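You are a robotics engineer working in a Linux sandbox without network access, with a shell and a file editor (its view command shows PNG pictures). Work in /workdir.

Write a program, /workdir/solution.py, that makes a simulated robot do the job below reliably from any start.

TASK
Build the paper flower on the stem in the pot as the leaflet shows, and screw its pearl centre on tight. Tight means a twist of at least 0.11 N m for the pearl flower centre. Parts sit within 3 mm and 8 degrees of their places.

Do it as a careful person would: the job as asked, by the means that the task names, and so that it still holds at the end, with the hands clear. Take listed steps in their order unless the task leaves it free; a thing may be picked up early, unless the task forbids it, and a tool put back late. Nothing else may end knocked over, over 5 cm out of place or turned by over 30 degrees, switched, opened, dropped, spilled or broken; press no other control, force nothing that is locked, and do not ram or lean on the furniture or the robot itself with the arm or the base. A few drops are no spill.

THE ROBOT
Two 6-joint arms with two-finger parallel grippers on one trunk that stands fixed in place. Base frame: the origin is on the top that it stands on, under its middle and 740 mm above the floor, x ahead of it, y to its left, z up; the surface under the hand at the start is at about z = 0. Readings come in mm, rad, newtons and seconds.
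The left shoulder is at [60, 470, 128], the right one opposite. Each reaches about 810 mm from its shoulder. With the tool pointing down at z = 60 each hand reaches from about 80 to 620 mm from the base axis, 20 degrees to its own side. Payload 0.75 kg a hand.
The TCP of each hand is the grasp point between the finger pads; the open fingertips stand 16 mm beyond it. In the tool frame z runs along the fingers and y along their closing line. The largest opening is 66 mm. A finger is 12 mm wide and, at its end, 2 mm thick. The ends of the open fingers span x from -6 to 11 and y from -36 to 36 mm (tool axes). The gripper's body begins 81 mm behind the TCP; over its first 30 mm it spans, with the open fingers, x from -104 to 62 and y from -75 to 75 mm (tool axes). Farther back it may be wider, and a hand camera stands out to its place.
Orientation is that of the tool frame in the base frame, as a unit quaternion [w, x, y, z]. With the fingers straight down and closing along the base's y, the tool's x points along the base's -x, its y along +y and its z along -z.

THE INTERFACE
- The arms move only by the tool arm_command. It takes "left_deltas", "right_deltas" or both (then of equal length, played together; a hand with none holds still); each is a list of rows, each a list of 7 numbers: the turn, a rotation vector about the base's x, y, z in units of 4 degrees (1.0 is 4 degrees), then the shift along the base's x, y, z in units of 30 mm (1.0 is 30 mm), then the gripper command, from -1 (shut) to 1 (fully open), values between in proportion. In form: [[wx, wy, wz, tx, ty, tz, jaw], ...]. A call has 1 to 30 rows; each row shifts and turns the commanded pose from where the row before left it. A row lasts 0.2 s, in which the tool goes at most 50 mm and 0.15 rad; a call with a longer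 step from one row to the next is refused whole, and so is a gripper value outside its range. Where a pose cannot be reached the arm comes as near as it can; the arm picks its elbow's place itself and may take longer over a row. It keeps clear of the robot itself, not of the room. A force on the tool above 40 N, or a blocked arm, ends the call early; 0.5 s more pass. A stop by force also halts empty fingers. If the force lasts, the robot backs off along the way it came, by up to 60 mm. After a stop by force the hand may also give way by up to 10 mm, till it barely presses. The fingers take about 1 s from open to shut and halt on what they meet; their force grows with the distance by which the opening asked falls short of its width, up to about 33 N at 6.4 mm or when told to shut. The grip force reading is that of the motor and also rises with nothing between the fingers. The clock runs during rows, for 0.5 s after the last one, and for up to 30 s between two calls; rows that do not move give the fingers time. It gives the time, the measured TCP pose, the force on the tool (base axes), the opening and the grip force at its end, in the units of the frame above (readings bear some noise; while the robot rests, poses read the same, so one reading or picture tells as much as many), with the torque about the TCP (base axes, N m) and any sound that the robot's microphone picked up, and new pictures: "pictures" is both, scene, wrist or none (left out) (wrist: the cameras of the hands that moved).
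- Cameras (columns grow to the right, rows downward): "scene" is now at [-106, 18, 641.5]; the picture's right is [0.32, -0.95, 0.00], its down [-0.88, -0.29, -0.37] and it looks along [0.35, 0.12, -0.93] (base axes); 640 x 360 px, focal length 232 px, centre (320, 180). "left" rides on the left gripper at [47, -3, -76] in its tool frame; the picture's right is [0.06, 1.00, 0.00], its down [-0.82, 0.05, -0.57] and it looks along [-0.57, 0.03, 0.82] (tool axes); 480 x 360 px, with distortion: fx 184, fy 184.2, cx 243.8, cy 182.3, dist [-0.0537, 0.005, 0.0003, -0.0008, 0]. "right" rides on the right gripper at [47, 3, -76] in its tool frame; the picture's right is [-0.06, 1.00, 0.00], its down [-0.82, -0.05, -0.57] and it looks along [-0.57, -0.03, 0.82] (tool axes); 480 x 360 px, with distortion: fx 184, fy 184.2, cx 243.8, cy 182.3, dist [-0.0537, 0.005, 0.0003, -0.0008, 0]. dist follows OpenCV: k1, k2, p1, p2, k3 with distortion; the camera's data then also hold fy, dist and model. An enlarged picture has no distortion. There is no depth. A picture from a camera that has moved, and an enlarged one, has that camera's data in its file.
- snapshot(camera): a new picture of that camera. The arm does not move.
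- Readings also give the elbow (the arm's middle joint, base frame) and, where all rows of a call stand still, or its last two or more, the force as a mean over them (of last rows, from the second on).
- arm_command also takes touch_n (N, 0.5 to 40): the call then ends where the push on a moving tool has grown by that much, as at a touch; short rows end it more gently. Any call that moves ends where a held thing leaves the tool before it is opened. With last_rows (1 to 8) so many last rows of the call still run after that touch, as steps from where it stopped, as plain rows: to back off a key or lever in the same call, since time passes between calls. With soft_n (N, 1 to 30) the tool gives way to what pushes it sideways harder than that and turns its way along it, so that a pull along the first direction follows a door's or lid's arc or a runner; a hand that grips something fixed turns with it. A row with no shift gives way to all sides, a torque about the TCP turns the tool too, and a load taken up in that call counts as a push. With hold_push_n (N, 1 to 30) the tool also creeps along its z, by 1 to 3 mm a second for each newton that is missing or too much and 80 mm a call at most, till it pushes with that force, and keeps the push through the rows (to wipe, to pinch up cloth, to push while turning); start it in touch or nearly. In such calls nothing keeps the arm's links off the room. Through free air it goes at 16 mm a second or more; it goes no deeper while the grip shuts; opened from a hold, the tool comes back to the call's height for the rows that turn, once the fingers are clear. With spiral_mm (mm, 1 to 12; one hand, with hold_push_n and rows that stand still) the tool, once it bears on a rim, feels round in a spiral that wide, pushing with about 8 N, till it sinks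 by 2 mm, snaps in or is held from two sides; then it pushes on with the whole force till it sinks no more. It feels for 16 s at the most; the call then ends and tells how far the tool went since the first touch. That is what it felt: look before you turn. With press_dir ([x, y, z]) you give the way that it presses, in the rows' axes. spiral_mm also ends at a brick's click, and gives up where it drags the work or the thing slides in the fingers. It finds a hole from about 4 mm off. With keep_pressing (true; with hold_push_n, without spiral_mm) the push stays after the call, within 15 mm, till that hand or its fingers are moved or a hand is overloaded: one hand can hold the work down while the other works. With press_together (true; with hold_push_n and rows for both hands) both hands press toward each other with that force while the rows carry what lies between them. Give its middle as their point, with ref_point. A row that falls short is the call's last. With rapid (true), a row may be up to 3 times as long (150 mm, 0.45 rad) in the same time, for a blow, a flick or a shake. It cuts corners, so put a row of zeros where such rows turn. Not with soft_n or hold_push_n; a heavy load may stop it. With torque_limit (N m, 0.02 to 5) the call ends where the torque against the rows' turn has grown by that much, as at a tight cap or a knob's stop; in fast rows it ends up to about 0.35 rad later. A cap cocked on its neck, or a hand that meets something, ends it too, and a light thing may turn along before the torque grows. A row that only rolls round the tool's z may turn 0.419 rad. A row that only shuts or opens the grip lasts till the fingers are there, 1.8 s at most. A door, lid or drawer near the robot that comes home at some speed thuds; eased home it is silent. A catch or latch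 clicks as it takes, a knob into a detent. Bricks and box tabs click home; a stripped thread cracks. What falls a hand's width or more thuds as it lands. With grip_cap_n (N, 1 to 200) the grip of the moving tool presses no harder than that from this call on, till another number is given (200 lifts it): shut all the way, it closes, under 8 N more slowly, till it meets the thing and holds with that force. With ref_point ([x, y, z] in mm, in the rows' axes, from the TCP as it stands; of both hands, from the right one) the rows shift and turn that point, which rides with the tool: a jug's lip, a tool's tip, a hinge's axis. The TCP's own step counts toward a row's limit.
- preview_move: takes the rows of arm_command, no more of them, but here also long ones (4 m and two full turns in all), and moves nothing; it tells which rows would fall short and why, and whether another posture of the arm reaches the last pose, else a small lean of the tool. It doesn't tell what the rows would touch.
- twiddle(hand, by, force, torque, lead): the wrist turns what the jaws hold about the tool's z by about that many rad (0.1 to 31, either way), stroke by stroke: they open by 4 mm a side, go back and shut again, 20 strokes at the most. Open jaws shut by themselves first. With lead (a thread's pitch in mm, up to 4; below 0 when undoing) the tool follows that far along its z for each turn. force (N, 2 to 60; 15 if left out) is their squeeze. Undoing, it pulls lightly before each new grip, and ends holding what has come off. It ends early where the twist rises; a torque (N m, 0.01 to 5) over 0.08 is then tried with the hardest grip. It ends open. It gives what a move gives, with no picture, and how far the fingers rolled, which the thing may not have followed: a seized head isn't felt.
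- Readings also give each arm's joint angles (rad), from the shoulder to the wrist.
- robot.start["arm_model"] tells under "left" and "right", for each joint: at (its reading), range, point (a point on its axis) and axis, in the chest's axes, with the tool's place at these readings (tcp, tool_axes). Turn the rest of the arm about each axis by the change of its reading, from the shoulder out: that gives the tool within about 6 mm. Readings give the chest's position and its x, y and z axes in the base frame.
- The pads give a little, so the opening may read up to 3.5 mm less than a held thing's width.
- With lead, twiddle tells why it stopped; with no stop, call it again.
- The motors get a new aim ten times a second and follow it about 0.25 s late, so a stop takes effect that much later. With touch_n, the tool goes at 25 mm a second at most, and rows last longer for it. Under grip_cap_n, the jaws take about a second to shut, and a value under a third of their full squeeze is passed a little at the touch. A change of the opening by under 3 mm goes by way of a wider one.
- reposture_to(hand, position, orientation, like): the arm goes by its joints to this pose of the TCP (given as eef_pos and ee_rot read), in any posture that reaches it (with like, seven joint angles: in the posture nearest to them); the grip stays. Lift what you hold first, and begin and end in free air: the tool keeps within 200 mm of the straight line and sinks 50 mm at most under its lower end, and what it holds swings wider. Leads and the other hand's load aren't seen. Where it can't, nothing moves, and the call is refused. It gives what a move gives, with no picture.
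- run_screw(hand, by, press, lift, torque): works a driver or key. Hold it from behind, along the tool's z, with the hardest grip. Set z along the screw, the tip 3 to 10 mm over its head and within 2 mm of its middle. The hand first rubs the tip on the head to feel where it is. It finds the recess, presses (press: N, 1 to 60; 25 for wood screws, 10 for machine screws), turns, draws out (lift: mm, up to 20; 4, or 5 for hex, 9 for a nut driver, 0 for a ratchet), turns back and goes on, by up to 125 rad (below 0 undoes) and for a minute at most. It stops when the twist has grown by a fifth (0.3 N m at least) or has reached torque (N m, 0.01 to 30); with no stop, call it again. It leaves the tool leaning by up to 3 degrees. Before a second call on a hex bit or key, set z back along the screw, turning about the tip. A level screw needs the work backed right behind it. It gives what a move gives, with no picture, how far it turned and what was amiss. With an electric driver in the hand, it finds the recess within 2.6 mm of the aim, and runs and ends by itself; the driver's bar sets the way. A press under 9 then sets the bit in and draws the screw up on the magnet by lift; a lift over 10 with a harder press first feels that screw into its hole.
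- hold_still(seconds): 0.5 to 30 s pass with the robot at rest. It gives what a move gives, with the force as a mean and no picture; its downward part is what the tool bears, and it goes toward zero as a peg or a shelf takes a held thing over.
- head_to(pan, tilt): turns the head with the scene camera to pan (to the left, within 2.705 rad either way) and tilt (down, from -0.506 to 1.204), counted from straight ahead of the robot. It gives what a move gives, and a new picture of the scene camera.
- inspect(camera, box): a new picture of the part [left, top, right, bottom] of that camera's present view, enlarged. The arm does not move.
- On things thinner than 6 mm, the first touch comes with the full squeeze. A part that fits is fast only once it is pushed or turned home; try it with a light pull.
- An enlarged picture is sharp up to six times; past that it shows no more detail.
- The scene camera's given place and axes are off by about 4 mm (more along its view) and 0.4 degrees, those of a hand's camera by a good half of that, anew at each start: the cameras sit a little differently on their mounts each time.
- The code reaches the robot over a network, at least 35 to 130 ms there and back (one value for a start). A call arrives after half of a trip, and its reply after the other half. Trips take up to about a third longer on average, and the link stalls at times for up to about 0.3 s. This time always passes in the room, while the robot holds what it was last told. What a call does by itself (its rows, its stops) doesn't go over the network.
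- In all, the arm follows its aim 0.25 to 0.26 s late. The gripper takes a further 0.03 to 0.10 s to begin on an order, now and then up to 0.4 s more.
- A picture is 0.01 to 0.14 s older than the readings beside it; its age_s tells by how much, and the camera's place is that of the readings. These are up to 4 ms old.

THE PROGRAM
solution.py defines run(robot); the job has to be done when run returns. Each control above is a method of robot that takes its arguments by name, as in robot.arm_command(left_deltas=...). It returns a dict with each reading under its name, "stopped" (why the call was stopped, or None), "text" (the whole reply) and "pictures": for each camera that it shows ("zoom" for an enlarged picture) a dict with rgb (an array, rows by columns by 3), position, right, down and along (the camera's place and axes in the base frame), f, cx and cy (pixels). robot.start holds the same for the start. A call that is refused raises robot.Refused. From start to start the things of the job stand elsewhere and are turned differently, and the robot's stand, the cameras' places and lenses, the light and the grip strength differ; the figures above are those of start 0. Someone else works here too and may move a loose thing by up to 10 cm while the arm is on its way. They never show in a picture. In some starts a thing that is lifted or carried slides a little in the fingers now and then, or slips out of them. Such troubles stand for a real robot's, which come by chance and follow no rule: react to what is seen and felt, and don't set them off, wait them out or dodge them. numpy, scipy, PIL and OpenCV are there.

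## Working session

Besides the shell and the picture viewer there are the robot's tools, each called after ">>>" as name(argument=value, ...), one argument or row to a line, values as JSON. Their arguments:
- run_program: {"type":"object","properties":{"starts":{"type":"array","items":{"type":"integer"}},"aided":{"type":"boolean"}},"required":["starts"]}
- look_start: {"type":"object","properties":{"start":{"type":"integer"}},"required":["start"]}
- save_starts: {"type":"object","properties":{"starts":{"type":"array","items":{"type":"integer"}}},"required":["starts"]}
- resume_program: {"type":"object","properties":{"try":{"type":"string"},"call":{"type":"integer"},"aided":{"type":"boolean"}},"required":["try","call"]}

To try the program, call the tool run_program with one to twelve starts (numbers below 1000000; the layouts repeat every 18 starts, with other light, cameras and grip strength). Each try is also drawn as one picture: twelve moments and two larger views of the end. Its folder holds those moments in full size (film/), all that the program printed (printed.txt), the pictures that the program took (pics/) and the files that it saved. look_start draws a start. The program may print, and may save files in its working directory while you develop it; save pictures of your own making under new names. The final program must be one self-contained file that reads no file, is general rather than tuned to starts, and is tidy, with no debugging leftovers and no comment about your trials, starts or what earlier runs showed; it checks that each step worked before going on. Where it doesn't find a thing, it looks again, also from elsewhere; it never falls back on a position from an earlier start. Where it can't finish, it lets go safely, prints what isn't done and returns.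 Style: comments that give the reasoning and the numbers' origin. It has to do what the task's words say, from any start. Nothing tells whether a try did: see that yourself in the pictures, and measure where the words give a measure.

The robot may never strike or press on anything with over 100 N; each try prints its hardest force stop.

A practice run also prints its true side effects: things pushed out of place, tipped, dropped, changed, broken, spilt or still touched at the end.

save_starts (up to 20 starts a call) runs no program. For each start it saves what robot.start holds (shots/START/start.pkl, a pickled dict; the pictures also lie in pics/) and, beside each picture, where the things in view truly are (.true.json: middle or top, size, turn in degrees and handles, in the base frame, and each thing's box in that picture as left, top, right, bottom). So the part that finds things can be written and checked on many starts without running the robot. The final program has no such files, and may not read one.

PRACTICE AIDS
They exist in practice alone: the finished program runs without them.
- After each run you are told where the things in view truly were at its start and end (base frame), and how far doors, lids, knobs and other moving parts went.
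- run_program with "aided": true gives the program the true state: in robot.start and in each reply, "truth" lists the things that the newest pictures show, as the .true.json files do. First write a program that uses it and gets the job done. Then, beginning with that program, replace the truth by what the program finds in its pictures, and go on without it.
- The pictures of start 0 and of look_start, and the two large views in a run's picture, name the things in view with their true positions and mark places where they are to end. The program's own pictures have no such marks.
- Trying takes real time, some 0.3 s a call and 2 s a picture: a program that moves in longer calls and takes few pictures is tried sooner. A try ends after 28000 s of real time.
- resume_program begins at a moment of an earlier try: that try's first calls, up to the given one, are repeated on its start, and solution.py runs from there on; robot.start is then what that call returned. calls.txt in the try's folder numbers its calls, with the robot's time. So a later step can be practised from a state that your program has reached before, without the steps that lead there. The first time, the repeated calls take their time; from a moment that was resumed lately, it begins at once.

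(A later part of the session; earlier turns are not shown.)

```bash
cd /workdir && cat src/30_motion.py
```

```text
# ------------------------------------------------------------------------------------------------
# Moving the arms
# ------------------------------------------------------------------------------------------------

class Setback(Exception):
    """A step did not work. The caller looks again and retries, or gives up."""


FULL_OPENING = 66.0
# The hand without its fingers as balls (x, y, z, radius in tool axes), read off side views of it:
# rail, camera, bracket, motor, wrist.
HAND_BALLS = np.array([[2, y, -86, 22] for y in (-60, -30, 0, 30, 60)]
                      + [[52, 0, -83, 12], [33, 0, -88, 10], [-89, 0, -116, 30], [-55, 0, -122, 22],
                         [-10, 0, -115, 30], [0, 0, -160, 38], [0, 0, -200, 40]], float)
# One finger; y counts outward from its pad.
FINGER_BALLS = np.array([[3, 1, 11, 5], [3, 4, 0, 10], [3, 9, -20, 17], [3, 14, -46, 27]], float)
# What is fixed to the bench, as upright cylinders (x, y, radius, bottom, top): the foot, clamp and
# leaning pole of the head's mast, and the arms' feet.
FIXTURES = np.array([[0, 0, 52, 0, 25], [0, 0, 40, 0, 95]]
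                    + [[-0.25 * z + 10, 0, 32, z, z + 60] for z in range(60, 660, 60)]
                    + [[60, y, radius, 0, top] for y in (-470, 470) for radius, top in ((102, 22), (68, 170))], float)
# Boxes (low corner, high corner): the back and side walls; and, with y counted from the middle of the
# left board, the neighbour's end of the bench with its tray of shirts.
WALLS = np.array([[[735, -999, 0], [999, 999, 999]], [[-999, -999, 0], [999, -640, 999]]], float)
NEIGHBOUR = np.array([[[195, 170, 0], [600, 999, 50]], [[205, 185, 0], [600, 999, 130]]], float)
LEAFLET_SIZE = (420, 297)  # A3
LEAFLET_STAND = shift(z=8) @ turn(1, 30 * DEG)  # its easel, seen from the middle of the lower edge


def box_gap(points, low, high):
    beyond = np.maximum(low - points, points - high)
    return norm(np.maximum(beyond, 0), axis=-1) + np.minimum(beyond.max(-1), 0)


class Room:
    """What the arms have to keep clear of."""

    def __init__(self):
        self.boxes = WALLS
        self.leaflet = None
        self.things = {}  # upright cylinders for each thing
        self.arms = {}

    def gap(self, balls, ignore=()):
        """Least distance between a set of balls and all things and arms that are not to be ignored."""
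        points = balls[..., :3]
        gap = np.min([box_gap(points, *box) for box in self.boxes], 0)
        if self.leaflet is not None:
            half, height = LEAFLET_SIZE[0] / 2, LEAFLET_SIZE[1]
            gap = np.minimum(gap, box_gap(apply(inverse(self.leaflet), points), [0, -half, -8], [200, half, height]))
        for x, y, radius, bottom, top in np.concatenate(
                [FIXTURES] + [shape for thing, shape in self.things.items() if thing not in ignore]):
            aside = np.hypot(points[..., 0] - x, points[..., 1] - y) - radius
            above = np.maximum(points[..., 2] - top, bottom - points[..., 2])
            gap = np.minimum(gap, np.where((aside > 0) & (above > 0), np.hypot(aside, above), np.maximum(aside, above)))
        for other in self.arms.values():
            if other.hand not in ignore:
                for *centre, radius in other.balls(other.q, FULL_OPENING):
                    gap = np.minimum(gap, norm(points - centre, axis=-1) - radius - 10)
        return (gap - balls[..., 3]).min(-1)


class Arm:
    """One arm, steered by its joints so that their friction can be allowed for."""

    def __init__(self, robot, hand, calibration, room):
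        self.robot, self.hand, self.calibration, self.room = robot, hand, calibration, room
        self.chain = calibration.chains[hand]
        self.side = np.sign(self.chain.shoulder[1])
        self.opening = FULL_OPENING  # as last ordered
        self.load = np.zeros((0, 4))  # balls of what is held, in tool axes
        self.note(robot.start)
        self.aim = self.q - np.mean(self.dead_band(self.q), 0)  # where the motors are taken to be aiming
        room.arms[hand] = self

    def note(self, reply):
        self.q = self.chain.solve(self.calibration.read_tool(self.hand, reply))
        self.width = reply[self.hand + "_gripper_width"]

    @property
    def tool(self):
        return self.calibration.true_tool(self.hand, self.q)

    def joints_for(self, tool):
        return self.calibration.joints_for(self.hand, tool)

    def dead_band(self, q):
        """Reading minus aim of each joint after turning up, and after turning down (measured by
        stepping each to and fro). In between, friction holds the joint."""
        low = np.zeros(np.shape(q)) + [-4.5, -8, -2, -4, -3, -6.5]
        high = np.zeros(np.shape(q)) + [0.8, 10, 15, 2.5, 6.5, 0.5]
        lever = self.chain.levers(q)[..., 0]
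        low[..., 1] += 35 * lever
        high[..., 1] += 95 * lever
        return low / 1000, high / 1000

    def balls(self, q, opening, load=None):
        """Fingers, hand, forearm, upper arm and load as balls in the base frame."""
        fingers = (FINGER_BALLS + [0, opening / 2, 0, 0])[:, None] * [[1, 1, 1, 1], [1, -1, 1, 1]]
        local = np.concatenate([fingers.reshape(-1, 4), HAND_BALLS, self.load if load is None else load])
        elbow, wrist, _ = self.chain.links(q)
        links = ([wrist + (elbow - wrist) * share for share in (0.15, 0.3, 0.5, 0.75, 1)]
                 + [elbow + (self.chain.shoulder - elbow) * 0.3])
        centres = np.concatenate([np.stack(links, -2),
                                  apply(self.calibration.true_tool(self.hand, q), local[:, :3])], -2)
        radii = np.broadcast_to(np.r_[36, 34, 30, 34, 42, 34, local[:, 3]], centres.shape[:-1])
        return np.concatenate([centres, radii[..., None]], -1)

    def reserve(self, q):
        """How far (rad) the posture is from a joint's end, a straight elbow or a straight wrist."""
        ends = np.minimum(q - self.chain.limits[:, 0], self.chain.limits[:, 1] - q).min(-1)
        return np.min([ends - 0.04, q[..., 2] - self.chain.crank - 0.3, q[..., 4] - 0.3], 0)

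    def clearance(self, q, opening=None, load=None, ignore=(), floor=True):
        """Least distance (mm) of the arm from the room and from itself; far below 0 if out of reach.
        Without floor, the fingertips and the load may come down to the bench."""
        balls = self.balls(q, max(self.opening, self.width) if opening is None else opening, load)
        body = balls[..., 10:14 + len(HAND_BALLS), :]  # from the fingers' roots to the wrist
        low = balls if floor else body
        gap = np.minimum(self.room.gap(balls, (self.hand, *ignore)), (low[..., 2] - low[..., 3]).min(-1) - BOARD_TOP)
        for k in range(3):
            apart = norm(body[..., :-3, :3] - balls[..., k:k + 1, :3], axis=-1) - body[..., :-3, 3]
            gap = np.minimum(gap, 3 * (apart.min(-1) - balls[..., k, 3]))  # known well, so it counts threefold
        return np.where(self.reserve(q) > 0, gap, -999)

    def follow(self, path, **options):
        """Play joint waypoints, one a row. A joint that is to turn is aimed at the edge of its dead band,
        any other at the middle, where it stays put."""
        held, sense, aims = self.q.copy(), np.zeros(6), [self.aim]
        for q in path:
            turning = (abs(q - held) > 0.001) | ((q - held) * sense > 0)
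            sense = np.where(turning, np.sign(q - held), sense)
            held = np.where(turning, q, held)
            low, high = self.dead_band(held)
            aim = held - (low + high) / 2 + sense * (high - low) / 2
            aims += list(self.spaced(aims[-1], aim, 48, 0.145))
        for first in range(0, len(aims) - 1, 30):
            part = np.array(aims[first:first + 31])
            poses = self.chain.forward(part)
            rows = np.c_[rotvec(poses[1:] @ inverse(poses[:-1])) / (4 * DEG), np.diff(poses[:, :3, 3], axis=0) / 30,
                         np.full(len(part) - 1, 2 * self.opening / FULL_OPENING - 1)]
            reply = self.robot.arm_command(**{self.hand + "_deltas": rows.tolist()}, **options)
            self.note(reply)
            self.aim = part[-1]
            if reply["stopped"] or "out of reach" in reply["text"]:
                self.lose_aim()
                break
        return reply

    def lose_aim(self):
        """The robot has set the aim by itself, to about where the arm is."""
        self.aim = self.q - self.dead_band(self.q)[0]

    def mend_aim(self, before):
        """After a free move, each joint that turned shows where the motors are really aiming."""
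        low, high = self.dead_band(self.q)
        lag = self.q - self.aim
        expected = np.where(self.q - before > 0.003, low, np.where(self.q - before < -0.003, high, np.clip(lag, low, high)))
        surprise = lag - expected
        self.aim = self.aim + surprise - 0.7 * np.clip(surprise, -0.008, 0.008)  # stick-slip scatters by that much

    def spaced(self, start, end, stride, angle):
        """Waypoints after start, so close that the tool moves by stride (mm) and angle at most."""
        poses = self.chain.forward(np.linspace(start, end, 9))
        need = max(norm(np.diff(poses[:, :3, 3], axis=0), axis=1).max() / stride,
                   norm(rotvec(poses[1:] @ inverse(poses[:-1])), axis=1).max() / angle, abs(end - start).max() / 8 / 0.15)
        return np.linspace(start, end, int(need * 8) + 2)[1:]

    def free_move(self, path):
        before = self.q if len(path) < 3 else path[-3]
        reply = self.follow(path)
        if reply["stopped"]:
            raise Setback(f"the {self.hand} arm was stopped: {reply['stopped']}")
        self.mend_aim(before if len(path) < 3 else before + self.q - path[-1])

    def line_to(self, tool, stride):
        start = self.tool
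        count = int(max(norm((tool - start)[:3, 3]) / stride, norm(rotvec(tool @ inverse(start))) / 0.08)) + 1
        path = self.joints_for(np.array([between(start, tool, (k + 1) / count) for k in range(count)]))
        if self.reserve(path).min() < min(self.reserve(self.q), 0) - 0.12:
            raise Setback(f"the {self.hand} arm cannot reach that far")
        return path

    def glide(self, tool, stride=12.0):
        """Move the tool on a straight line."""
        self.free_move(self.line_to(tool, stride))

    def settle(self, point, target, tolerance):
        """Bring a point of the tool over the target with the two light wrist joints: they stick least,
        and on their short lever a slip counts least."""
        for _ in range(8):
            miss = (target - apply(self.tool, point))[:2]
            if norm(miss) < tolerance:
                break
            steps = np.eye(6)[3:5]
            slope = (apply(self.calibration.true_tool(self.hand, self.q + steps * 1e-3), point) - apply(self.tool, point)) * 1e3
            self.follow([self.q + np.linalg.solve(slope.T[:2], miss) @ steps])

    def route(self, goal):
        """Corners of a clear way through joint space: direct, or by one or two postures in between."""
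        ends = np.array([self.q, goal])
        margins = np.minimum(self.clearance(ends) - 2, 20)
        places = self.chain.forward(ends)[:, :3, 3]

        def clear(a, b):
            # 20 mm are kept, except next to an end that itself has less.
            path = np.linspace(a, b, 28, axis=-2)
            away = norm(self.chain.forward(path)[..., None, :3, 3] - places, axis=-1)
            return (self.clearance(path) > np.minimum((margins + away / 6).min(-1), 20)).all(-1)

        def length(a, b):
            return norm((a - b) * [3, 3, 2, 1, 1, 0.7], axis=-1)

        if clear(*ends):
            return [goal]
        random = np.random.default_rng(0)
        vias = (self.q + (goal - self.q) * random.uniform(-0.1, 1.1, (1500, 6)) + random.uniform(0.1, 1, (1500, 1))
                * random.normal([0, -0.4, 0, 0, 0, 0], [0.3, 0.3, 0.4, 0.3, 0.4, 0.3], (1500, 6)))
        vias = vias[self.clearance(vias) > 20]
        vias = vias[np.argsort(length(self.q, vias) + length(vias, goal))]
        firsts, seconds = [], []
        for batch in np.array_split(vias, 30):
            there, back = clear(self.q, batch), clear(batch, goal)
            if (there & back).any():
                return [batch[there & back][0], goal]
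            firsts, seconds = firsts + list(batch[there][:2]), seconds + list(batch[back][:2])
            if len(firsts) > 5 and len(seconds) > 5:
                pairs = np.array(list(itertools.product(firsts[-6:], seconds[-6:])))
                pairs = pairs[clear(pairs[:, 0], pairs[:, 1])]
                if len(pairs):
                    return [*pairs[0], goal]
        raise Setback(f"no clear way for the {self.hand} arm")

    def travel(self, goal):
        """Go to a posture by a clear way."""
        for _ in range(3):
            corners = [self.q] + self.route(goal)
            path = np.concatenate([self.spaced(a, b, 35, 0.125) for a, b in zip(corners, corners[1:])])
            self.free_move(path)
            if abs(self.q - goal).max() < 0.03:
                return
        raise Setback(f"the {self.hand} arm does not get to its goal")

    def park(self):
        """Up and out to its own side, where the arm hides nothing from the head."""
        goal = self.chain.solve(shift(250, 480 * self.side, 300) @ turn(1, 165 * DEG))
        if abs(self.q - goal).max() > 0.1:
            self.travel(goal)

    def set_opening(self, opening):
        self.opening = opening
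        rows = [[0.0] * 6 + [2 * opening / FULL_OPENING - 1]] * 2
        self.note(self.robot.arm_command(**{self.hand + "_deltas": rows}))


class Eyes:
    """Takes pictures."""

    def __init__(self, robot, calibration, room):
        self.robot, self.calibration, self.room = robot, calibration, room
        self.wide = {camera: View(picture, camera, calibration) for camera, picture in robot.start["pictures"].items()}

    def turn_head(self, pan, tilt):
        picture = self.robot.head_to(pan=pan, tilt=tilt)["pictures"]["scene"]
        self.wide["scene"] = View(picture, "scene", self.calibration)
        return self.wide["scene"]

    def snapshot(self, camera):
        self.wide[camera] = View(self.robot.snapshot(camera=camera)["pictures"][camera], camera, self.calibration)
        return self.wide[camera]

    def zoom(self, camera, points):
        """An enlarged picture that holds these points."""
        wide = self.wide[camera]
        if camera == "scene":
            pose = self.calibration.camera_poses([wide])[0]
        else:
            pose = self.room.arms[camera].tool @ self.calibration.mount(camera)
        pixels = np.clip(wide.project(points, pose), 0, wide.size)
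        size = wide.size * np.clip((np.ptp(pixels, axis=0) / wide.size).max(), 1 / 6, 0.95)  # sharp up to six times
        corner = np.clip((pixels.min(0) + pixels.max(0) - size) / 2, 0, wide.size - size)
        box = np.round(np.r_[corner, corner + size]).astype(int).tolist()
        return View(self.robot.inspect(camera=camera, box=box)["pictures"]["zoom"], camera, self.calibration)

    def zoom_on(self, camera, centre, radius):
        return self.zoom(camera, centre + np.r_[circle(radius, 0, 12), [UP * radius, -UP * radius]])
```

```bash
cd /workdir && cat src/40_shapes.py
```

```text
# ------------------------------------------------------------------------------------------------
# The things of the job, and how their poses are read from pictures.
# Sizes and colours (hue in degrees, saturation) were measured in close-up pictures.
# ------------------------------------------------------------------------------------------------

GREEN, GOLD, BRASS, CREAM, GRAVEL = (104, 0.5), (43, 0.65), (41, 1.1), (38, 0.1), (40, 0.13)
HOLE = 4.53  # radius of the hole in every hub
STEM_RADIUS, STEM_TOP, THREAD_LENGTH = 4.0, 198.0, 15.5
POT_RADIUS, SOIL_RADIUS, SOIL_TOP = 60.0, 54.0, 71.0

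# A piece of outline: points, points just ahead of them (anticlockwise round the inside, as the eye
# sees it), the inside's colour (None: brighter than outside), and how true the model is there (mm).
Line = namedtuple("Line", "points ahead colour spread")
Sighting = namedtuple("Sighting", "pose quality view")


def rim(radius, z, count, colour, spread, sense=1):
    points = circle(radius, z, count)
    return Line(points, apply(turn(2, 0.01 * sense), points), colour, spread)


def piece(line, keep):
    return line._replace(points=line.points[keep], ahead=line.ahead[keep])


def silhouette(corners, eye, count, colour, spread):
    """The outline of a convex body, given by points of its surface."""
    rays = corners - eye
    along = unit(rays.mean(0))
    right = unit(np.cross(along, [0.3, 0.5, 0.1]))
    flat = 1000 * rays @ np.array([right, np.cross(right, along)]).T / (rays @ along)[:, None]
    loop = cv2.convexHull(flat.astype(np.float32), returnPoints=False)[:, 0]
    loop = np.r_[loop, loop[0]]
    way = np.r_[0, np.cumsum(norm(np.diff(flat[loop], axis=0), axis=1))]
    points, ahead = (np.array([np.interp((np.arange(count) + lead) * way[-1] / count, way, values)
                               for values in corners[loop].T]).T for lead in (0.4, 0.45))
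    return Line(points, ahead, colour, spread)


def lathe(profile, count=48):
    return np.concatenate([circle(radius, z, count) for radius, z in profile])


def tilts(angle, count):
    return [turn(2, heading) @ turn(1, angle) @ turn(2, -heading) for heading in np.arange(count) * 2 * np.pi / count]


class Part:
    """A loose part. Its own z runs up its hole, from the lower face."""

    radius = height = 12.0  # of the hub, by which it is held
    fold = 1  # it looks the same so many times in a turn
    cell = 1.2  # grain of the coarse search (mm)

    def __init__(self, name, colour, span):
        self.name, self.colour, self.span = name, colour, span

    @property
    def middle(self):
        return UP * self.height / 2

    def lying(self, attitude):
        """Its pose, so turned, on a level surface through the origin."""
        lowest = apply(attitude, lathe([(self.radius, 0), (self.radius, self.height)]) - self.middle)[:, 2].min()
        return shift(z=-lowest) @ attitude @ shift(*-self.middle)

    def end_face(self, eye):
        """Hole and edge of the end that shows."""
        z, sense = (self.height, 1) if eye[2] > self.height / 2 else (0, -1)
        if abs(unit(eye - UP * z)[2]) < 0.3:
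            return []
        return [rim(HOLE, z, 32, None, 0.1, -sense), rim(self.radius, z, 48, None, 0.1, sense)]


class Ring(Part):
    """A hub with leaves or petals. edge: points (outward, sideways, up) along one side of a petal, to its tip."""

    def __init__(self, name, colour, fold, edge):
        super().__init__(name, colour, edge[-1][0])
        self.fold, self.cell = fold, 1.0 + self.span / 80
        spline, round_about = CubicSpline(np.linspace(0, 1, len(edge)), edge), turn(2, np.arange(fold) * 2 * np.pi / fold)
        shares = np.linspace(0.05, 0.92, 48 // fold)
        self.petals = [apply(round_about, np.r_[spline(shares - lead), spline(shares + lead) * [1, -1, 1]]).reshape(-1, 3)
                       for lead in (0, 0.01)]
        outward, width, up = max(edge, key=lambda point: point[1])
        blades = apply(round_about, [[outward, 0, up / 2], [self.span - 0.8 * width, 0, up / 2]]).reshape(-1, 3)
        self.balls = np.r_[[[0, 0, 4, 14]], np.c_[blades, np.full(2 * fold, width)]]

    def lines(self, eye):
        points, ahead = self.petals if eye[2] > 0 else self.petals[::-1]
        return self.end_face(eye) + [Line(points, ahead, self.colour, 1.0)]  # petals differ by a millimetre or two

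    def attitudes(self):
        return [lean @ turn(2, yaw) for lean in [np.eye(4), turn(0, np.pi)] + tilts(16 * DEG, 6)
                for yaw in np.arange(0, 360 / self.fold, 10) * DEG]


class Sleeve(Part):
    radius, height = 10.0, 45.0
    balls = np.array([[0, 0, z, 13] for z in (8, 22, 37)], float)

    def lines(self, eye):
        face = self.end_face(eye)  # it is brighter than the wall, but not than the bench behind it
        return (face[:1] + [piece(edge, edge.points[:, :2] @ eye[:2] > 200) for edge in face[1:]]
                + [silhouette(lathe([(10, 0), (10, 45)]), eye, 70, self.colour, 0.2)])

    def attitudes(self):
        return [np.eye(4)] + tilts(15 * DEG, 6) + tilts(90 * DEG, 24)[:12]


class Pearl(Part):
    """A white dome on a twelve-sided gold band."""

    radius, height, fold, cell = 13.5, 13.0, 12, 0.8
    balls = np.array([[0, 0, 10, 17]], float)
    BAND = lathe([(14, 0), (14, 13)], 12)
    DOME = lathe([(13 * np.cos(angle), 13 + 11.5 * np.sin(angle)) for angle in np.arange(0, 90, 8) * DEG])

    def lines(self, eye):
        whole = silhouette(np.r_[self.BAND, self.DOME], eye, 90, GOLD, 0.15)
        on_band = whole.points[:, 2] < self.height + 0.1
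        if eye[2] > self.height:
            return [piece(whole, on_band), silhouette(self.DOME, eye, 60, None, 0.15)]
        return [piece(whole, on_band), piece(whole._replace(colour=None), ~on_band)]

    def attitudes(self):
        return [np.eye(4), turn(2, 15 * DEG)] + tilts(20 * DEG, 8) + tilts(90 * DEG, 16)


class Fingers:
    """The ends of the two black fingers in tool axes, as their own hand's camera sees them."""

    middle = FINGERTIPS
    CORNERS = np.array([[11, 7.6, 3.4], [8.8, 1.6, 15.4], [8.8, 0, 15.4], [-1.3, 0, 15.4], [-3, 0.4, 3.4]])

    def __init__(self, width):
        self.width = width

    def lines(self, eye):
        along = np.r_[np.linspace(0.1, 0.9, 8), 1.5, np.linspace(2.1, 2.9, 10), np.linspace(3.1, 3.5, 4)]
        return [Line(*((np.array([np.interp(along - lead * side, range(5), values) for values in self.CORNERS.T]).T
                        + [0, self.width / 2, 0]) * [1, side, 1] for lead in (0, 0.01)), None, 0.1) for side in (1, -1)]


class Thread:
    """The brass end of the stem, down to whatever is stacked round it. The origin is at the foot of the pot."""

    middle, cell, span = UP * (STEM_TOP - 6), 0.5, 14.0

    def __init__(self, stack_top=SOIL_TOP):
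        self.corners = lathe([(3.8, max(stack_top, STEM_TOP - THREAD_LENGTH)), (3.8, STEM_TOP - 1.6), (3.1, STEM_TOP)])

    def lines(self, eye):
        return [silhouette(self.corners, eye, 60, BRASS, 0.15)]


class Pot:
    """Known by its gravel and its stem."""

    name, colour, span, cell, middle = "pot", GRAVEL, SOIL_RADIUS, 1.8, UP * SOIL_TOP

    def lines(self, eye):
        shaft = lathe([(STEM_RADIUS, SOIL_TOP + 60), (STEM_RADIUS, STEM_TOP - THREAD_LENGTH)])
        return [rim(SOIL_RADIUS, SOIL_TOP, 90, GRAVEL, 0.8), silhouette(shaft, eye, 40, GREEN, 0.4),
                silhouette(Thread().corners, eye, 20, BRASS, 0.4)]


POT = Pot()
LEAVES = Ring("leaf pair", (114, 0.6), 2, [(21.9, 9.5, 1.1), (35.5, 16.8, 2.4), (47.7, 21.4, 6.2),
                                           (61.4, 20.8, 11.7), (74.7, 11.8, 17.2), (83.5, 0, 22.3)])
SLEEVE = Sleeve("sleeve", GREEN, 16.0)
CALYX = Ring("calyx", (170, 0.65), 5, [(19, 7.5, 1.1), (25, 10, 1.2), (31.5, 11.8, 1.9),
                                       (38.1, 10.5, 3.4), (43.6, 6.5, 4.9), (49.2, 0, 6.8)])
PURPLE = Ring("purple ring", (-97, 0.4), 6, [(46, 25.5, 11.4), (51.2, 25.1, 15.1), (59.4, 21.9, 19.7),
                                             (67.3, 15, 24.3), (71.6, 6.7, 26.8), (72.7, 0, 28.2)])
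PINK = Ring("pink ring", (-5, 0.45), 6, [(37.5, 20.5, 8.1), (43.4, 19.6, 11.5), (48.2, 17.2, 14.3),
                                         (51.8, 13.8, 16.6), (55.4, 8.8, 18.9), (57.9, 0, 20.8)])
WHITE = Ring("white ring", CREAM, 5, [(26.2, 17.8, 3), (31.5, 17, 5.8), (35.2, 15.1, 8),
                                      (38, 12.3, 9.8), (40.7, 7.5, 11.8), (42.2, 0, 12.8)])
STAMENS = Ring("stamen ring", (44, 0.75), 12, [(21.2, 5.7, 3.3), (21.8, 2.9, 3.3), (22, 0, 3.3)])
PEARL = Pearl("pearl", CREAM, 14.0)
PARTS = (LEAVES, SLEEVE, CALYX, PURPLE, PINK, WHITE, STAMENS, PEARL)  # the leaflet's steps 2 to 9


def outline_of(shape, pose, view):
    return [line for line in shape.lines(apply(inverse(pose), view.eye)) if len(line.points)]


def outward(pixels, ahead):
    return unit(ahead - pixels)[:, ::-1] * [-1, 1]


def coarse_search(view, shape, poses, reach):
    """Slide each of these poses up to reach across a level plan of the view. Best first."""
    centre, cell = apply(poses[0], shape.middle), shape.cell
    outlines = []
    for pose in poses:
        outlines.append([(line.colour, *((view.on_level(view.project(apply(pose, points)), centre[2]) - centre)[:, :2] / cell
                                         for points in line[:2])) for line in outline_of(shape, pose, view)])
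    size = int(max(abs(points).max() for outline in outlines for _, points, _ in outline)) + 4
    slack = int(reach / cell)
    steps = np.arange(-size - slack, size + slack + 1) * cell
    pixels = view.project(centre + np.stack(np.meshgrid(steps, steps, 0, indexing="ij"), -1)[:, :, 0])
    plans = {colour: blur(sample(view.layer(colour), np.clip(pixels, 0, view.size - 1)), 0.8)
             for outline in outlines for colour, _, _ in outline}
    found = []
    for pose, outline in zip(poses, outlines):
        stencils = {colour: np.zeros((2 * size + 1,) * 2, np.float32) for colour, _, _ in outline}
        for colour, points, ahead in outline:
            for side in (-1, 1):  # a plan is a picture's mirror image, so outward() points inward here
                cells = np.round(points + 1.5 * side * outward(points, ahead)).astype(int) + size
                np.add.at(stencils[colour], tuple(cells.T), side * (0.6 if colour is None else 1))
        scores = sum(cv2.matchTemplate(plans[colour], stencil, cv2.TM_CCORR) for colour, stencil in stencils.items())
        _, score, _, (j, i) = cv2.minMaxLoc(scores)
        count = sum(len(points) for _, points, _ in outline)
        found.append(Sighting(shift((i - slack) * cell, (j - slack) * cell) @ pose, score / count, view))
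    return sorted(found, key=lambda sighting: -sighting.quality)


def find_edges(view, line, pose, offset, reach):
    """For each point of a line, the strongest edge across it: pixels, normals, and which were found."""
    pixels, ahead = (view.project(apply(pose, points)) + offset for points in line[:2])
    normals, layer = outward(pixels, ahead), view.layer(line.colour)
    profiles = sample(layer, pixels[:, None] + normals[:, None] * np.arange(-reach - 1, reach + 2.0)[:, None])
    nearness = 1 - 0.5 * np.linspace(-1, 1, 2 * reach + 1) ** 2
    places, heights = peaks((profiles[:, :-2] - profiles[:, 2:]) * nearness)
    edges = pixels + normals * (places - reach)[:, None]
    hidden = (sample(view.black, pixels - 4 * normals) > 0.5) | ~view.inside(pixels, reach + 2)
    return edges, normals, (heights > (0.035 if line.colour is None else 0.15)) & ~hidden, hidden


def fit_outline(views, shape, pose, spread, reaches=(2.5, 1.2, 0.6)):
    """Refine a pose by the edges in some views. spread: how far it may have to turn about, and shift along,
    the base's axes. The quality is the share of the unhidden outline that lies on an edge."""
    pivot = shift(*apply(pose, shape.middle))
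    scales = [view.scale(pivot[:3, 3]) for view in views]
    # Each further view may lie a little aside of the first, since the calibration is not perfect.
    aside = [1e-3] + [1.5 if view.camera != views[0].camera else 0.05 for view in views[1:]]
    spread = np.r_[spread, np.repeat(np.multiply(aside, scales), 2)]
    x = np.zeros(len(spread))

    def posed(x):
        return pivot @ motion(x[:6]) @ inverse(pivot) @ pose

    def misses(x):
        now = posed(x)
        return np.concatenate([((view.project(apply(now, points)) + offset - edges) * normals).sum(1)
                               for view, offset, (points, edges, normals) in zip(views, x[6:].reshape(-1, 2), matches)])

    for reach in reaches:
        matches, shown, total = [], 0, 0
        for view, scale, offset in zip(views, scales, x[6:].reshape(-1, 2)):
            pieces = []
            for line in outline_of(shape, posed(x), view):
                span = int(max(reach, 2.5 * line.spread) * scale) + 2
                edges, normals, found, hidden = find_edges(view, line, posed(x), offset, span)
                sigma = norm([line.spread * scale, (reach - reaches[-1]) * scale / 4, 0.3])
                pieces.append([line.points[found], edges[found], normals[found] / sigma])
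                shown, total = shown + (~hidden).sum(), total + len(hidden)
            matches.append([np.concatenate(column) for column in zip(*pieces)])
        x, _ = robust_fit(misses, x, spread, 4)
    return Sighting(posed(x), (abs(misses(x)) < 2).sum() / max(shown, 0.4 * total), views[0])


def recognise(view, shape, poses, reach, spread):
    """The best fit near any of these poses. A fallen thing is the less likely reading of a picture."""
    fits = [fit_outline([view], shape, guess.pose, spread) for guess in coarse_search(view, shape, poses, reach)[:4]]
    return max(fits, key=lambda fit: fit.quality - 0.04 * (tilt_of(fit.pose) > 45 * DEG))


def blobs(views, shape, grid, allowed, count):
    """Points of a level grid round which the views show a patch of the shape's colour and size."""
    width = 0.65 * shape.span / norm(grid[1, 0] - grid[0, 0])
    plan = np.zeros(grid.shape[:2], np.float32)
    for view in views:
        pixels = view.project(grid)
        shown = view.inside(pixels, 1) & (sample(cv2.dilate(view.black, disc(1)), pixels) == 0)
        values = np.where(shown, sample(view.layer(shape.colour), pixels), 99)
        ground = cv2.morphologyEx(values, cv2.MORPH_OPEN, disc(2 * width))
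        plan = np.maximum(plan, np.clip(values - ground, 0, 1) * shown * allowed)
    response = blur(plan, width) - blur(plan, 2 * width)
    for _ in range(count):
        _, height, _, (j, i) = cv2.minMaxLoc(response)
        if height > 0.04:
            yield grid[i, j]
        response[norm(grid - grid[i, j], axis=-1) < 1.2 * shape.span + 10] = 0
```

```bash
cd /workdir && cat src/50_survey.py
```

```text
# ------------------------------------------------------------------------------------------------
# Keeping track of where everything is
# ------------------------------------------------------------------------------------------------

SURE = 0.55  # least quality of a fit: true ones have 0.7 and more, chance gives under 0.45
LOOSE = [0.2, 0.2, 0.2, 5, 5, 3]  # spreads (see fit_outline) for a thing that lies about,
UPRIGHT = [0.004, 0.004, 0.2, 5, 5, 1]  # and for one that is known to be upright at a given height


def seat_of(part):
    """Height of a part's lower face in the finished flower."""
    return SOIL_TOP + sum(below.height for below in PARTS[:PARTS.index(part)])


def level_grid(z):
    return np.stack(np.meshgrid(np.arange(-60, 690, 3.0), np.arange(-620, 560, 3.0), [z], indexing="ij"), -1)[:, :, 0]


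class Survey:
    """Finds the things with the head's camera and, where that fails, with the hands' cameras."""

    def __init__(self, eyes, calibration, room):
        self.eyes, self.calibration, self.room = eyes, calibration, room
        self.random = np.random.default_rng(0)
        self.stack = []  # the parts that are on the stem
        self.places = {}  # where the loose parts were last seen
        self.pot = None  # where its foot was last seen
        self.overview = []  # the head's latest pictures of the whole bench

    def stand_back(self):
        """Clear the head's view. Anything may have moved since it last looked."""
        for arm in sorted(self.room.arms.values(), key=lambda arm: -arm.tool[2, 3]):
            arm.park()
        self.overview = []

    def bench_views(self):
        if not self.overview:
            self.overview = [self.eyes.zoom("scene", list(itertools.product(xs, ys, [0])))
                             for xs in ((-40, 320), (260, 620)) for ys in ((-560, 10), (-50, 480))]
        return self.overview

    def find_leaflet(self):
        """By the purple in its pictures: steps 5 and 7 and the ring of the view from above."""
        view = self.eyes.zoom("scene", list(itertools.product((470, 640), (-470, 300), (0, 200))))
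        purple = blur(view.layer((PURPLE.colour[0], 0.25)), 3)
        rings = [(-126, 42, 28, 3), (-126, 42, 14, -2), (-126, 42, 40, -1), (152, 143, 7, 1), (-50, 103, 7, 0.3)]
        points = np.concatenate([circle(radius, 0, 8)[:, ::-1] + [0, y, z] for y, z, radius, _ in rings])
        weights = np.repeat([weight for *_, weight in rings], 8) / 8
        x, y, yaw = np.meshgrid(np.arange(440, 640, 5), np.arange(-340, 200, 5), np.arange(-15, 16, 1.5) * DEG)
        poses = shift(x.ravel(), y.ravel()) @ turn(2, yaw.ravel()) @ LEAFLET_STAND
        scores = np.concatenate([sample(purple, view.project(apply(batch, points))) @ weights
                                 for batch in np.array_split(poses, 20)])
        if scores.max() < 0.4:
            raise Setback("the leaflet is not to be seen")
        self.room.leaflet = poses[scores.argmax()]

    def guesses(self, shape, point):
        """The poses that the shape may have near this point, and their spread."""
        if shape is POT:
            return [shift(*point[:2])], UPRIGHT
        if shape in self.stack:
            yaws = np.arange(0, 360 / shape.fold, 8) * DEG
            return list(shift(*point[:2], seat_of(shape)) @ turn(2, yaws)), UPRIGHT
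        spot = shift(*point[:2], self.calibration.floor(point))
        return [spot @ shape.lying(attitude) for attitude in shape.attitudes()], LOOSE

    def examine(self, camera, shape, point):
        """A close look for the shape near this point."""
        poses, spread = self.guesses(shape, point)
        radius = 130 if shape is POT else 1.2 * shape.span + 25
        view = self.eyes.zoom_on(camera, apply(poses[0], shape.middle), radius)
        sighting = recognise(view, shape, poses, 15 + shape.span / 3, spread)
        return sighting if sighting.quality > SURE else None

    def search(self, views, shape):
        """Examine the likeliest places in these views, best first."""
        loose = shape is not POT and shape not in self.stack
        grid = level_grid(apply(self.guesses(shape, np.zeros(3))[0][0], shape.middle)[2])
        spots = np.concatenate([grid, np.zeros_like(grid[..., :1])], -1)[..., None, :]
        allowed = self.room.gap(spots, (*HANDS, shape) if loose else (*HANDS, *self.room.things)) > -3
        ranked = []
        for point in blobs(views, shape, grid, allowed, 6):
            view = min(views, key=lambda view: abs(view.project(point) / view.size - 0.5).max())
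            ranked.append(coarse_search(view, shape, self.guesses(shape, point)[0], 15 + shape.span / 2)[0])
        for guess in sorted(ranked, key=lambda guess: -guess.quality)[:3]:
            sighting = guess.quality > 0.15 and self.examine(guess.view.camera, shape, apply(guess.pose, shape.middle))
            if sighting:
                return sighting
        return None

    def look_at(self, arm, target, distance, slant, count=3):
        """Bring a hand's camera to that distance from the target, slant degrees (from, to) off the vertical.
        Of count random clear postures it takes the nearest. Tells whether it got there."""
        first, second = turn(2, self.random.uniform(-np.pi, np.pi, (2, 200)))
        tools = (shift(*target) @ first @ turn(1, self.random.uniform(*slant, 200) * DEG) @ second
                 @ shift(z=distance) @ turn(1, np.pi) @ shift(*-self.calibration.mount(arm.hand)[:3, 3]))
        postures = arm.joints_for(tools)
        postures = postures[arm.clearance(postures) > 25][:count]
        try:
            arm.travel(min(postures, key=lambda q: norm(q - arm.q), default=arm.q))
        except Setback:
            return False
        return len(postures) > 0

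    def find(self, shape, last):
        """Look where it last was, then all over the bench, then from above with the hands."""
        sighting = last is not None and self.examine("scene", shape, last) or self.search(self.bench_views(), shape)
        spots = [[x, y, 0] for x in (440, 150) for y in (-20, -280, 260)]
        for spot in np.array(([] if last is None else [last] * 2) + spots, float):
            if sighting:
                break
            arm = self.room.arms["left" if spot[1] > 0 else "right"]
            self.stand_back()
            if self.look_at(arm, spot * [1, 1, 0], 330, (0, 30)):
                sighting = self.search([self.eyes.snapshot(arm.hand)], shape)
        if not sighting:
            raise Setback(f"the {shape.name} is nowhere to be seen")
        return sighting

    def find_part(self, part):
        sighting = self.find(part, self.places.get(part))
        self.note_part(part, sighting.pose)
        return sighting

    def note_part(self, part, pose):
        self.places[part] = apply(pose, part.middle)
        centres, radii = apply(pose, part.balls[:, :3]), part.balls[:, 3]
        self.room.things[part] = np.c_[centres[:, :2], radii, 0 * radii, centres[:, 2] + radii]

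    def find_pot(self):
        """By the topmost wide ring on the stem or, before there is one, by the pot itself."""
        marker = ([POT] + [part for part in self.stack if part in (CALYX, PURPLE, PINK, WHITE)])[-1]
        self.note_pot(self.find(marker, self.pot).pose[:3, 3])

    def note_pot(self, place):
        self.pot = place * [1, 1, 0]
        levels = [(POT_RADIUS, SOIL_TOP), (STEM_RADIUS, STEM_TOP)] + [
            (part.span, seat_of(part) + (part.balls[:, 2] + part.balls[:, 3]).max()) for part in self.stack]
        self.room.things[POT] = np.array([[*place[:2], radius, 0, top] for radius, top in levels])
```

```bash
cd /workdir && cat src/60_job.py; cat dev/rec.py dev/trace.py dev/t6.py b.sh
```

```text
# ------------------------------------------------------------------------------------------------
# The job
# ------------------------------------------------------------------------------------------------

# Turn of each ring's first petal from the first leaf, as the leaflet's steps and its view from above show.
TURNS = {CALYX: 54 * DEG, PURPLE: 30 * DEG, PINK: 0.0, WHITE: 0.0}
PINCH = np.array([2.5, 0, 16])  # the point of the fingers' ends through which a held part's axis runs
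HEADINGS = np.arange(60) * 6 * DEG  # 6 degrees divide the symmetry of every part
EASE = 6.0  # the open fingers stand so far off a hub

Grip = namedtuple("Grip", "arm hold")  # hold: the part's pose in tool axes


def hold_of(part, lean, spin):
    """The part's pose in the hand. With a lean of 29 degrees the hand's camera looks down its hole."""
    low_corner = 28.0 if part is SLEEVE else 3.0  # the petals spring from the lowest 2 mm of a hub
    return shift(*PINCH) @ turn(1, np.pi - lean) @ turn(2, spin) @ shift(z=-low_corner - 4.5 * abs(np.sin(lean)))


class Job:
    def __init__(self, robot):
        self.robot = robot
        self.calibration, self.room = Calibration(robot.start), Room()
        self.arms = [Arm(robot, hand, self.calibration, self.room) for hand in HANDS]
        self.eyes = Eyes(robot, self.calibration, self.room)
        self.survey = Survey(self.eyes, self.calibration, self.room)
        self.stack = self.survey.stack
        self.leaf_yaw = None
        self.stem_notes = {}  # for each hand: where the head saw the pot, and where that hand did

    def calibrate(self):
        survey, calibration = self.survey, self.calibration
        self.room.things[POT] = np.array([[300, -30, 220, 0, STEM_TOP]])  # until it is seen, it may be anywhere here
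        survey.stand_back()
        view = self.eyes.turn_head(0, 1.05)
        if not (calibration.find_boards(view) and calibration.add(view)):
            raise Setback("the two boards are not to be seen")
        self.room.boxes = np.r_[WALLS, NEIGHBOUR + calibration.board_poses()[0][:3, 3] * [0, 1, 0]]
        survey.find_leaflet()
        for arm, board in zip(self.arms, calibration.board_poses()):
            good = 0
            for _ in range(20):
                target = board[:3, 3] * [1, survey.random.uniform(0, 1), 1]
                if good < 9 and survey.look_at(arm, target, survey.random.uniform(300, 420), (5, 35)):
                    if arm.hand not in calibration.fingertips:
                        self.sight_fingers(arm)
                    good += calibration.add(self.eyes.snapshot(arm.hand))
            if good < 6:
                raise Setback(f"the {arm.hand} hand's camera does not make out the boards")
            arm.park()

    def sight_fingers(self, arm):
        """Where the fingertips show in the picture fixes the camera's seat on the hand."""
        view = self.eyes.zoom_on(arm.hand, apply(arm.tool, FINGERTIPS), arm.width / 2 + 10)
        fit = fit_outline([view], Fingers(arm.width), arm.tool, [0.003] * 3 + [3] * 3, (8, 4, 1.5, 0.6))
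        if fit.quality > SURE:
            self.calibration.fingertips[arm.hand] = apply(inverse(view.pose) @ fit.pose, FINGERTIPS)

    @property
    def thread(self):
        return Thread(seat_of(PARTS[len(self.stack)]))

    def sight_thread(self, camera, place):
        view = self.eyes.zoom_on(camera, place + Thread.middle, 25)
        return recognise(view, self.thread, [shift(*place)], 9, [1e-4] * 3 + [2, 2, 0.01])

    def pot_by_head(self):
        sighting = self.sight_thread("scene", self.survey.pot)
        if sighting.quality < 0.5:
            raise Setback("the stem is not where it was")
        self.survey.note_pot(sighting.pose[:3, 3])
        return self.survey.pot

    def measure_stem(self, arm):
        """The hole has half a millimetre of play, and the cameras agree to a millimetre or two. So each hand
        measures the stem for itself; the head then only has to tell how far the pot has moved since."""
        pot = self.pot_by_head()
        if arm.hand in self.stem_notes and norm(self.stem_notes[arm.hand][0] - pot) < 15:
            return
        tools = shift(*pot[:2], STEM_TOP + 40) @ turn(2, HEADINGS) @ inverse(hold_of(CALYX, 24 * DEG, 0))
        tools = np.array([shift(*(tools[:, :3, 1] * side * 45 - unit(tools[:, :3, 0] * [1, 1, 0]) * 35).T) @ tools
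                          for side in (1, -1)])
        postures = arm.joints_for(tools)
        merit = np.minimum(arm.clearance(postures), 25) + 20 * np.minimum(arm.reserve(postures), 0.5) - 10 * abs(postures[..., 3])
        sightings = []
        for posture in postures[:, merit.min(0).argmax()]:
            arm.travel(posture)
            sightings.append(self.sight_thread(arm.hand, pot))
        fit = fit_outline([sighting.view for sighting in sightings], self.thread, sightings[0].pose,
                          [1e-4] * 3 + [3, 3, 3], (4, 2, 1, 0.6))
        if fit.quality < 0.45:
            raise Setback("the stem is not where it was")
        self.stem_notes[arm.hand] = pot, fit.pose[:3, 3]

    def stem_for(self, arm):
        """The foot of the stem's axis, as this hand has to aim for it."""
        by_head, by_hand = self.stem_notes.get(arm.hand, (0, 0))
        return self.survey.pot - by_head + by_hand

    def yaws_for(self, part):
        if part in TURNS:
            return self.leaf_yaw + TURNS[part] + np.arange(part.fold) * 2 * np.pi / part.fold
        return HEADINGS[::2]

    def merit(self, arm, tools, part, ignore):
        """Millimetres of clearance up to 25, and up to 10 more for room in the joints; under 4 will not do."""
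        q = arm.joints_for(tools)
        gap = arm.clearance(q, 2 * (part.radius + EASE), np.zeros((0, 4)), (*HANDS, *ignore), floor=False)
        return np.where(gap > 4, np.minimum(gap, 25) + 25 * np.minimum(arm.reserve(q), 0.4), -999)

    def stem_merits(self, arm, part, holds):
        """For each hold and each yaw that the leaflet allows, how well the arm can thread the part."""
        poses = shift(*self.stem_for(arm)) @ turn(2, self.yaws_for(part)) @ inverse(holds)[..., None, :, :]
        return np.minimum(*(self.merit(arm, shift(z=z) @ poses, part, (POT, part)) for z in (STEM_TOP + 25, seat_of(part) + 10)))

    def choose_grip(self, part, pose):
        choices = []
        for arm, lean in itertools.product(self.arms, np.array([24, 32, 14, 42, 50]) * DEG):
            holds = hold_of(part, lean, HEADINGS)
            tools = pose @ inverse(holds)
            merit = np.min([self.merit(arm, shift(z=z) @ tools, part, (part,)) for z in (0, 30, 70)]
                           + [self.stem_merits(arm, part, holds).max(1)], 0) - 25 * abs(lean - 24 * DEG)
            corners = apply(tools, list(itertools.product((-2, 9), np.array([-1, 1]) * (part.radius + EASE), [16])))
            merit[(corners[..., 2] - self.calibration.floor(corners, 1.0)).min(1) < -2] -= 20
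            choices.append((merit.max(), Grip(arm, holds[merit.argmax()])))
        merit, grip = max(choices, key=lambda choice: choice[0])
        if merit < -100:
            raise Setback(f"no hand can take the {part.name} to the stem")
        return grip

    def pick(self, part, sighting, grip):
        """Two looks on the way down, at the angle of the grasp, so that what errors are left cancel."""
        arm, hold = grip
        pose, views = sighting.pose, [sighting.view]
        arm.opening = FULL_OPENING
        arm.travel(arm.joints_for(shift(z=70) @ pose @ inverse(hold)))
        for height, radius in ((22, part.span + 20), (0, 30)):
            view = self.eyes.zoom_on(arm.hand, apply(pose, part.middle), radius)
            near = recognise(view, part, [pose], 12, [0.03, 0.03, 0.1, 3, 3, 3])
            views.insert(0, view)
            fit = fit_outline(views, part, near.pose, LOOSE)
            if near.quality < SURE or fit.quality < SURE:
                raise Setback(f"the {part.name} is not where it was")
            pose = fit.pose
            arm.opening = 2 * (part.radius + EASE + height / 2)
            arm.glide(shift(z=height) @ pose @ inverse(hold), 4 + height / 3)
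        arm.settle(PINCH, apply(pose @ inverse(hold), PINCH), 1.0)
        hold = inverse(arm.tool) @ pose
        hold[1, 3] -= apply(hold, part.middle)[1]  # the fingers centre it
        arm.set_opening(0)
        self.check_grip(arm, part)
        del self.room.things[part]
        arm.load = np.c_[apply(hold, part.balls[:, :3]), part.balls[:, 3]]
        arm.glide(shift(z=60) @ arm.tool)
        self.check_grip(arm, part)
        return hold

    def check_grip(self, arm, part):
        if not -4.5 < arm.width - 2 * part.radius < 2.5:
            raise Setback(f"the {part.name} is not in the fingers")

    def sight_held(self, arm, part, hold):
        """The part's pose in the hand as it is now: it may have slid."""
        pose = arm.tool @ hold
        view = self.eyes.zoom_on(arm.hand, apply(pose, part.middle), min(part.span, 55) + 10)
        fit = recognise(view, part, [pose], 7, [0.05, 0.05, 0.1, 2, 2, 2])
        if fit.quality < 0.45:
            raise Setback(f"the {part.name} has shifted in the fingers")
        return inverse(arm.tool) @ fit.pose

    def bring_to_stem(self, arm, part, hold):
        yaw = self.yaws_for(part)[self.stem_merits(arm, part, hold).argmax()]

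        def tool_at(z):
            return shift(*self.stem_for(arm) + UP * z) @ turn(2, yaw) @ inverse(hold)

        # A halt beside the stem, where the head still sees its end.
        aside = unit((arm.chain.shoulder - self.survey.pot) * [0.3, 1, 0]) * (part.span + 70)
        arm.travel(arm.joints_for(shift(*aside) @ tool_at(STEM_TOP + 25)))
        self.check_grip(arm, part)
        hold = self.sight_held(arm, part, hold)
        self.pot_by_head()
        arm.glide(tool_at(STEM_TOP + 20), 20)
        self.check_grip(arm, part)
        hold = self.sight_held(arm, part, hold)
        arm.glide(tool_at(STEM_TOP + 5), 4)
        arm.settle(hold[:3, 3], self.stem_for(arm), 0.4)
        return hold, tool_at

    def sink(self, arm, point, depth):
        """Lower a point of the tool by the shoulder alone: with one joint moving, none can lag behind another."""
        step = np.eye(6)[1]
        rate = (apply(arm.tool, point) - apply(self.calibration.true_tool(arm.hand, arm.q + step * 1e-3), point))[2] * 1e3
        arm.follow(arm.q + np.linspace(0, depth / rate, 5)[1:, None] * step)

    def put_on(self, part):
        self.survey.stand_back()
        self.survey.find_pot()
        sighting = self.survey.find_part(part)
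        grip = self.choose_grip(part, sighting.pose)
        arm = grip.arm
        self.measure_stem(arm)
        hold = self.pick(part, sighting, grip)
        hold, tool_at = self.bring_to_stem(arm, part, hold)
        self.eyes.zoom_on(arm.hand, apply(arm.tool @ hold, UP * part.height), 14)
        self.sink(arm, hold[:3, 3], 11)
        self.eyes.zoom_on(arm.hand, apply(arm.tool @ hold, UP * part.height), 14)
        lowest = max(seat_of(part) + 2, STEM_TOP - 80 - (30 if part is SLEEVE else 5))
        arm.glide(tool_at(lowest), 6)
        self.eyes.zoom_on(arm.hand, apply(arm.tool @ hold, UP * part.height), 30)
        arm.set_opening(2 * (part.radius + EASE))
        arm.load = np.zeros((0, 4))
        arm.glide(tool_at(STEM_TOP + 25))
        self.stack.append(part)
        self.survey.note_pot(self.survey.pot)
        self.survey.stand_back()
        if part is not SLEEVE:
            sighting = self.survey.examine("scene", part, self.survey.pot)
            if part is LEAVES:
                self.leaf_yaw = yaw_of(sighting.pose)

    def take_stock(self):
        self.survey.stand_back()
        self.survey.find_leaflet()
        self.survey.find_pot()
        for part in PARTS:
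            self.survey.find_part(part)
import pickle as _pk, threading as _th, time as _tm, os as _os, sys as _sys, faulthandler as _fh
class Rec:
    """development only: logs every call; kills the try when it hangs"""
    def __init__(s,robot,limit=900):
        s._r=robot; s.start=robot.start; s.Refused=robot.Refused; s.f=open('log.pkl','wb'); s.n=0; s.t0=_tm.time(); s.limit=limit
        s._log('start',{},robot.start)
    def _log(s,name,kw,r):
        _fh.dump_traceback_later(150,exit=True,file=_sys.__stderr__)
        if _tm.time()-s.t0>s.limit: print('WATCHDOG',flush=True); _os._exit(3)
        d={k:v for k,v in r.items() if k!='pictures'}; d['wall']=_tm.time()-s.t0
        d['pictures']={c:{a:b for a,b in p.items() if a!='rgb'} for c,p in r.get('pictures',{}).items()}
        _pk.dump((name,kw,d),s.f); s.f.flush(); s.last=r
    def __getattr__(s,name):
        fn=getattr(s._r,name)
        def w(**kw):
            r=fn(**kw); s.n+=1; s._log(name,kw,r); return r
        return w


# ---- development tracing ----
np.set_printoptions(precision=1,suppress=True,linewidth=200)
_TF=open('trace.txt','w');_R=[None];_N=[0]
def tr(*a):
    r=_R[0];_TF.write(f"[{r.n} {r.last.get('clock',0):.0f}s] "+' '.join(str(x) for x in a)+'\n');_TF.flush()
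def _nm(s): return getattr(s,'name',type(s).__name__)
def _ps(p): return f"{p[:3,3]} ax{p[:2,2]/DEG} tilt {tilt_of(p)/DEG:.1f} yaw {yaw_of(p)/DEG:.1f}"
def _draw(v,shape,pose):
    im=(255*(v.rgb/255)**.8)[...,::-1].astype(np.uint8).copy()
    for l in outline_of(shape,pose,v):
        for p in np.clip(v.project(apply(pose,l.points)),-999,1999): cv2.circle(im,tuple(int(x) for x in np.round(p*16)),16,(0,0,255),-1,cv2.LINE_AA,4)
    _N[0]+=1;f=f'o{_N[0]:03d}';cv2.imwrite(f+'.jpg',im);return f
_fit,_rec,_in=fit_outline,recognise,[0]
def fit_outline(views,shape,*a,**k):
    s=_fit(views,shape,*a,**k)
    if not _in[0]: tr('  fit',len(views),views[0].camera,_nm(shape),f'q{s.quality:.2f}',_ps(s.pose),_draw(views[0],shape,s.pose))
    return s
def recognise(view,shape,*a,**k):
    _in[0]=1;s=_rec(view,shape,*a,**k);_in[0]=0
    tr('  rec',view.camera,_nm(shape),f'q{s.quality:.2f}',_ps(s.pose),_draw(view,shape,s.pose));return s
def _wrap(cls,name,post=None,pre=None):
    f=getattr(cls,name,None)
    if f is None: return
    def w(self,*a,**k):
        if pre: pre(self,*a,**k)
        r=f(self,*a,**k)
        if post: tr(name,post(self,r,*a,**k))
        return r
    setattr(cls,name,w)
def _hs(h): return f"{h[:3,3]} lean {np.arctan2(h[0,2],-h[2,2])/DEG:.1f} side {h[1,2]/DEG:.1f} spin {np.arctan2(h[1,0],h[1,1])/DEG:.1f}"
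_si=Setback.__init__
def _sinit(s,*a): _si(s,*a);tr('SETBACK',*a)
Setback.__init__=_sinit
_wrap(Arm,'settle',lambda s,r,p,t,*a:f"miss {apply(s.tool,p)-t}")
_wrap(Arm,'glide',lambda s,r,t,*a,**k:f"{s.hand} to {t[:3,3]} miss {(s.tool-t)[:3,3]} F{_R[0].last.get(s.hand+'_force')}")
_wrap(Arm,'set_opening',lambda s,r,o,*a,**k:f"{o} -> {s.width} {_R[0].last[s.hand+'_grip_force']}N")
_wrap(Job,'choose_grip',lambda s,g,p,*a,**k:f"{p.name} {g.arm.hand} {_hs(g.hold)}" if g else None)
_wrap(Job,'pick',lambda s,h,*a,**k:_hs(h))
_wrap(Job,'sight_held',lambda s,h,*a,**k:_hs(h))
_wrap(Job,'sink',lambda s,r,arm,p,d,*a:f"{d} at {apply(arm.tool,p)-s.stem_for(arm)} F{_R[0].last[arm.hand+'_force']}")
_wrap(Job,'measure_stem',lambda s,r,arm,*a:s.stem_notes[arm.hand])
def save(job,tag):
    c,s=job.calibration,job.survey;ix=lambda p:-1 if p is POT else PARTS.index(p)
    _pk.dump(dict(start={k:v for k,v in job.robot.start.items()},x=c.x,boards=c.boards,greys=c.greys,tips=c.fingertips,boxes=job.room.boxes,leaflet=job.room.leaflet,things={ix(p):v for p,v in job.room.things.items()},
      stack=len(s.stack),places={ix(p):v for p,v in s.places.items()},pot=s.pot,yaw=job.leaf_yaw,notes=job.stem_notes,arms=[(a.q,a.aim,a.opening,a.width) for a in job.arms],read=job.eyes.wide['scene'].read),open(f'state_{tag}.pkl','wb'))
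    tr('STATE',tag,'call',job.robot.n)
def restore(robot,f):
    d=_pk.load(open(f,'rb'));robot.start=d['start'];job=Job(robot);c,s=job.calibration,job.survey;th=PARTS+(POT,)
    c.x,c.boards,c.greys,c.fingertips,job.room.boxes,job.room.leaflet,s.pot,job.leaf_yaw,job.stem_notes=[d[k] for k in'x boards greys tips boxes leaflet pot yaw notes'.split()]
    job.room.things.update({th[i]:v for i,v in d['things'].items()});s.places.update({th[i]:v for i,v in d['places'].items()});s.stack+=PARTS[:d['stack']]
    for a,v in zip(job.arms,d['arms']): a.q,a.aim,a.opening,a.width=v
    job.eyes.wide['scene'].read=d['read'];return job
def run(robot):
    robot=_R[0]=Rec(robot,1500);job=Job(robot)
    job.calibrate();job.take_stock()
    for i,p in enumerate(PARTS[:-1]):
        save(job,i);job.put_on(p)
    save(job,7)
#!/bin/bash
cd /workdir; cat dev/rec.py src/*.py dev/trace.py dev/$1.py > solution.py; python -m py_compile solution.py; date
```

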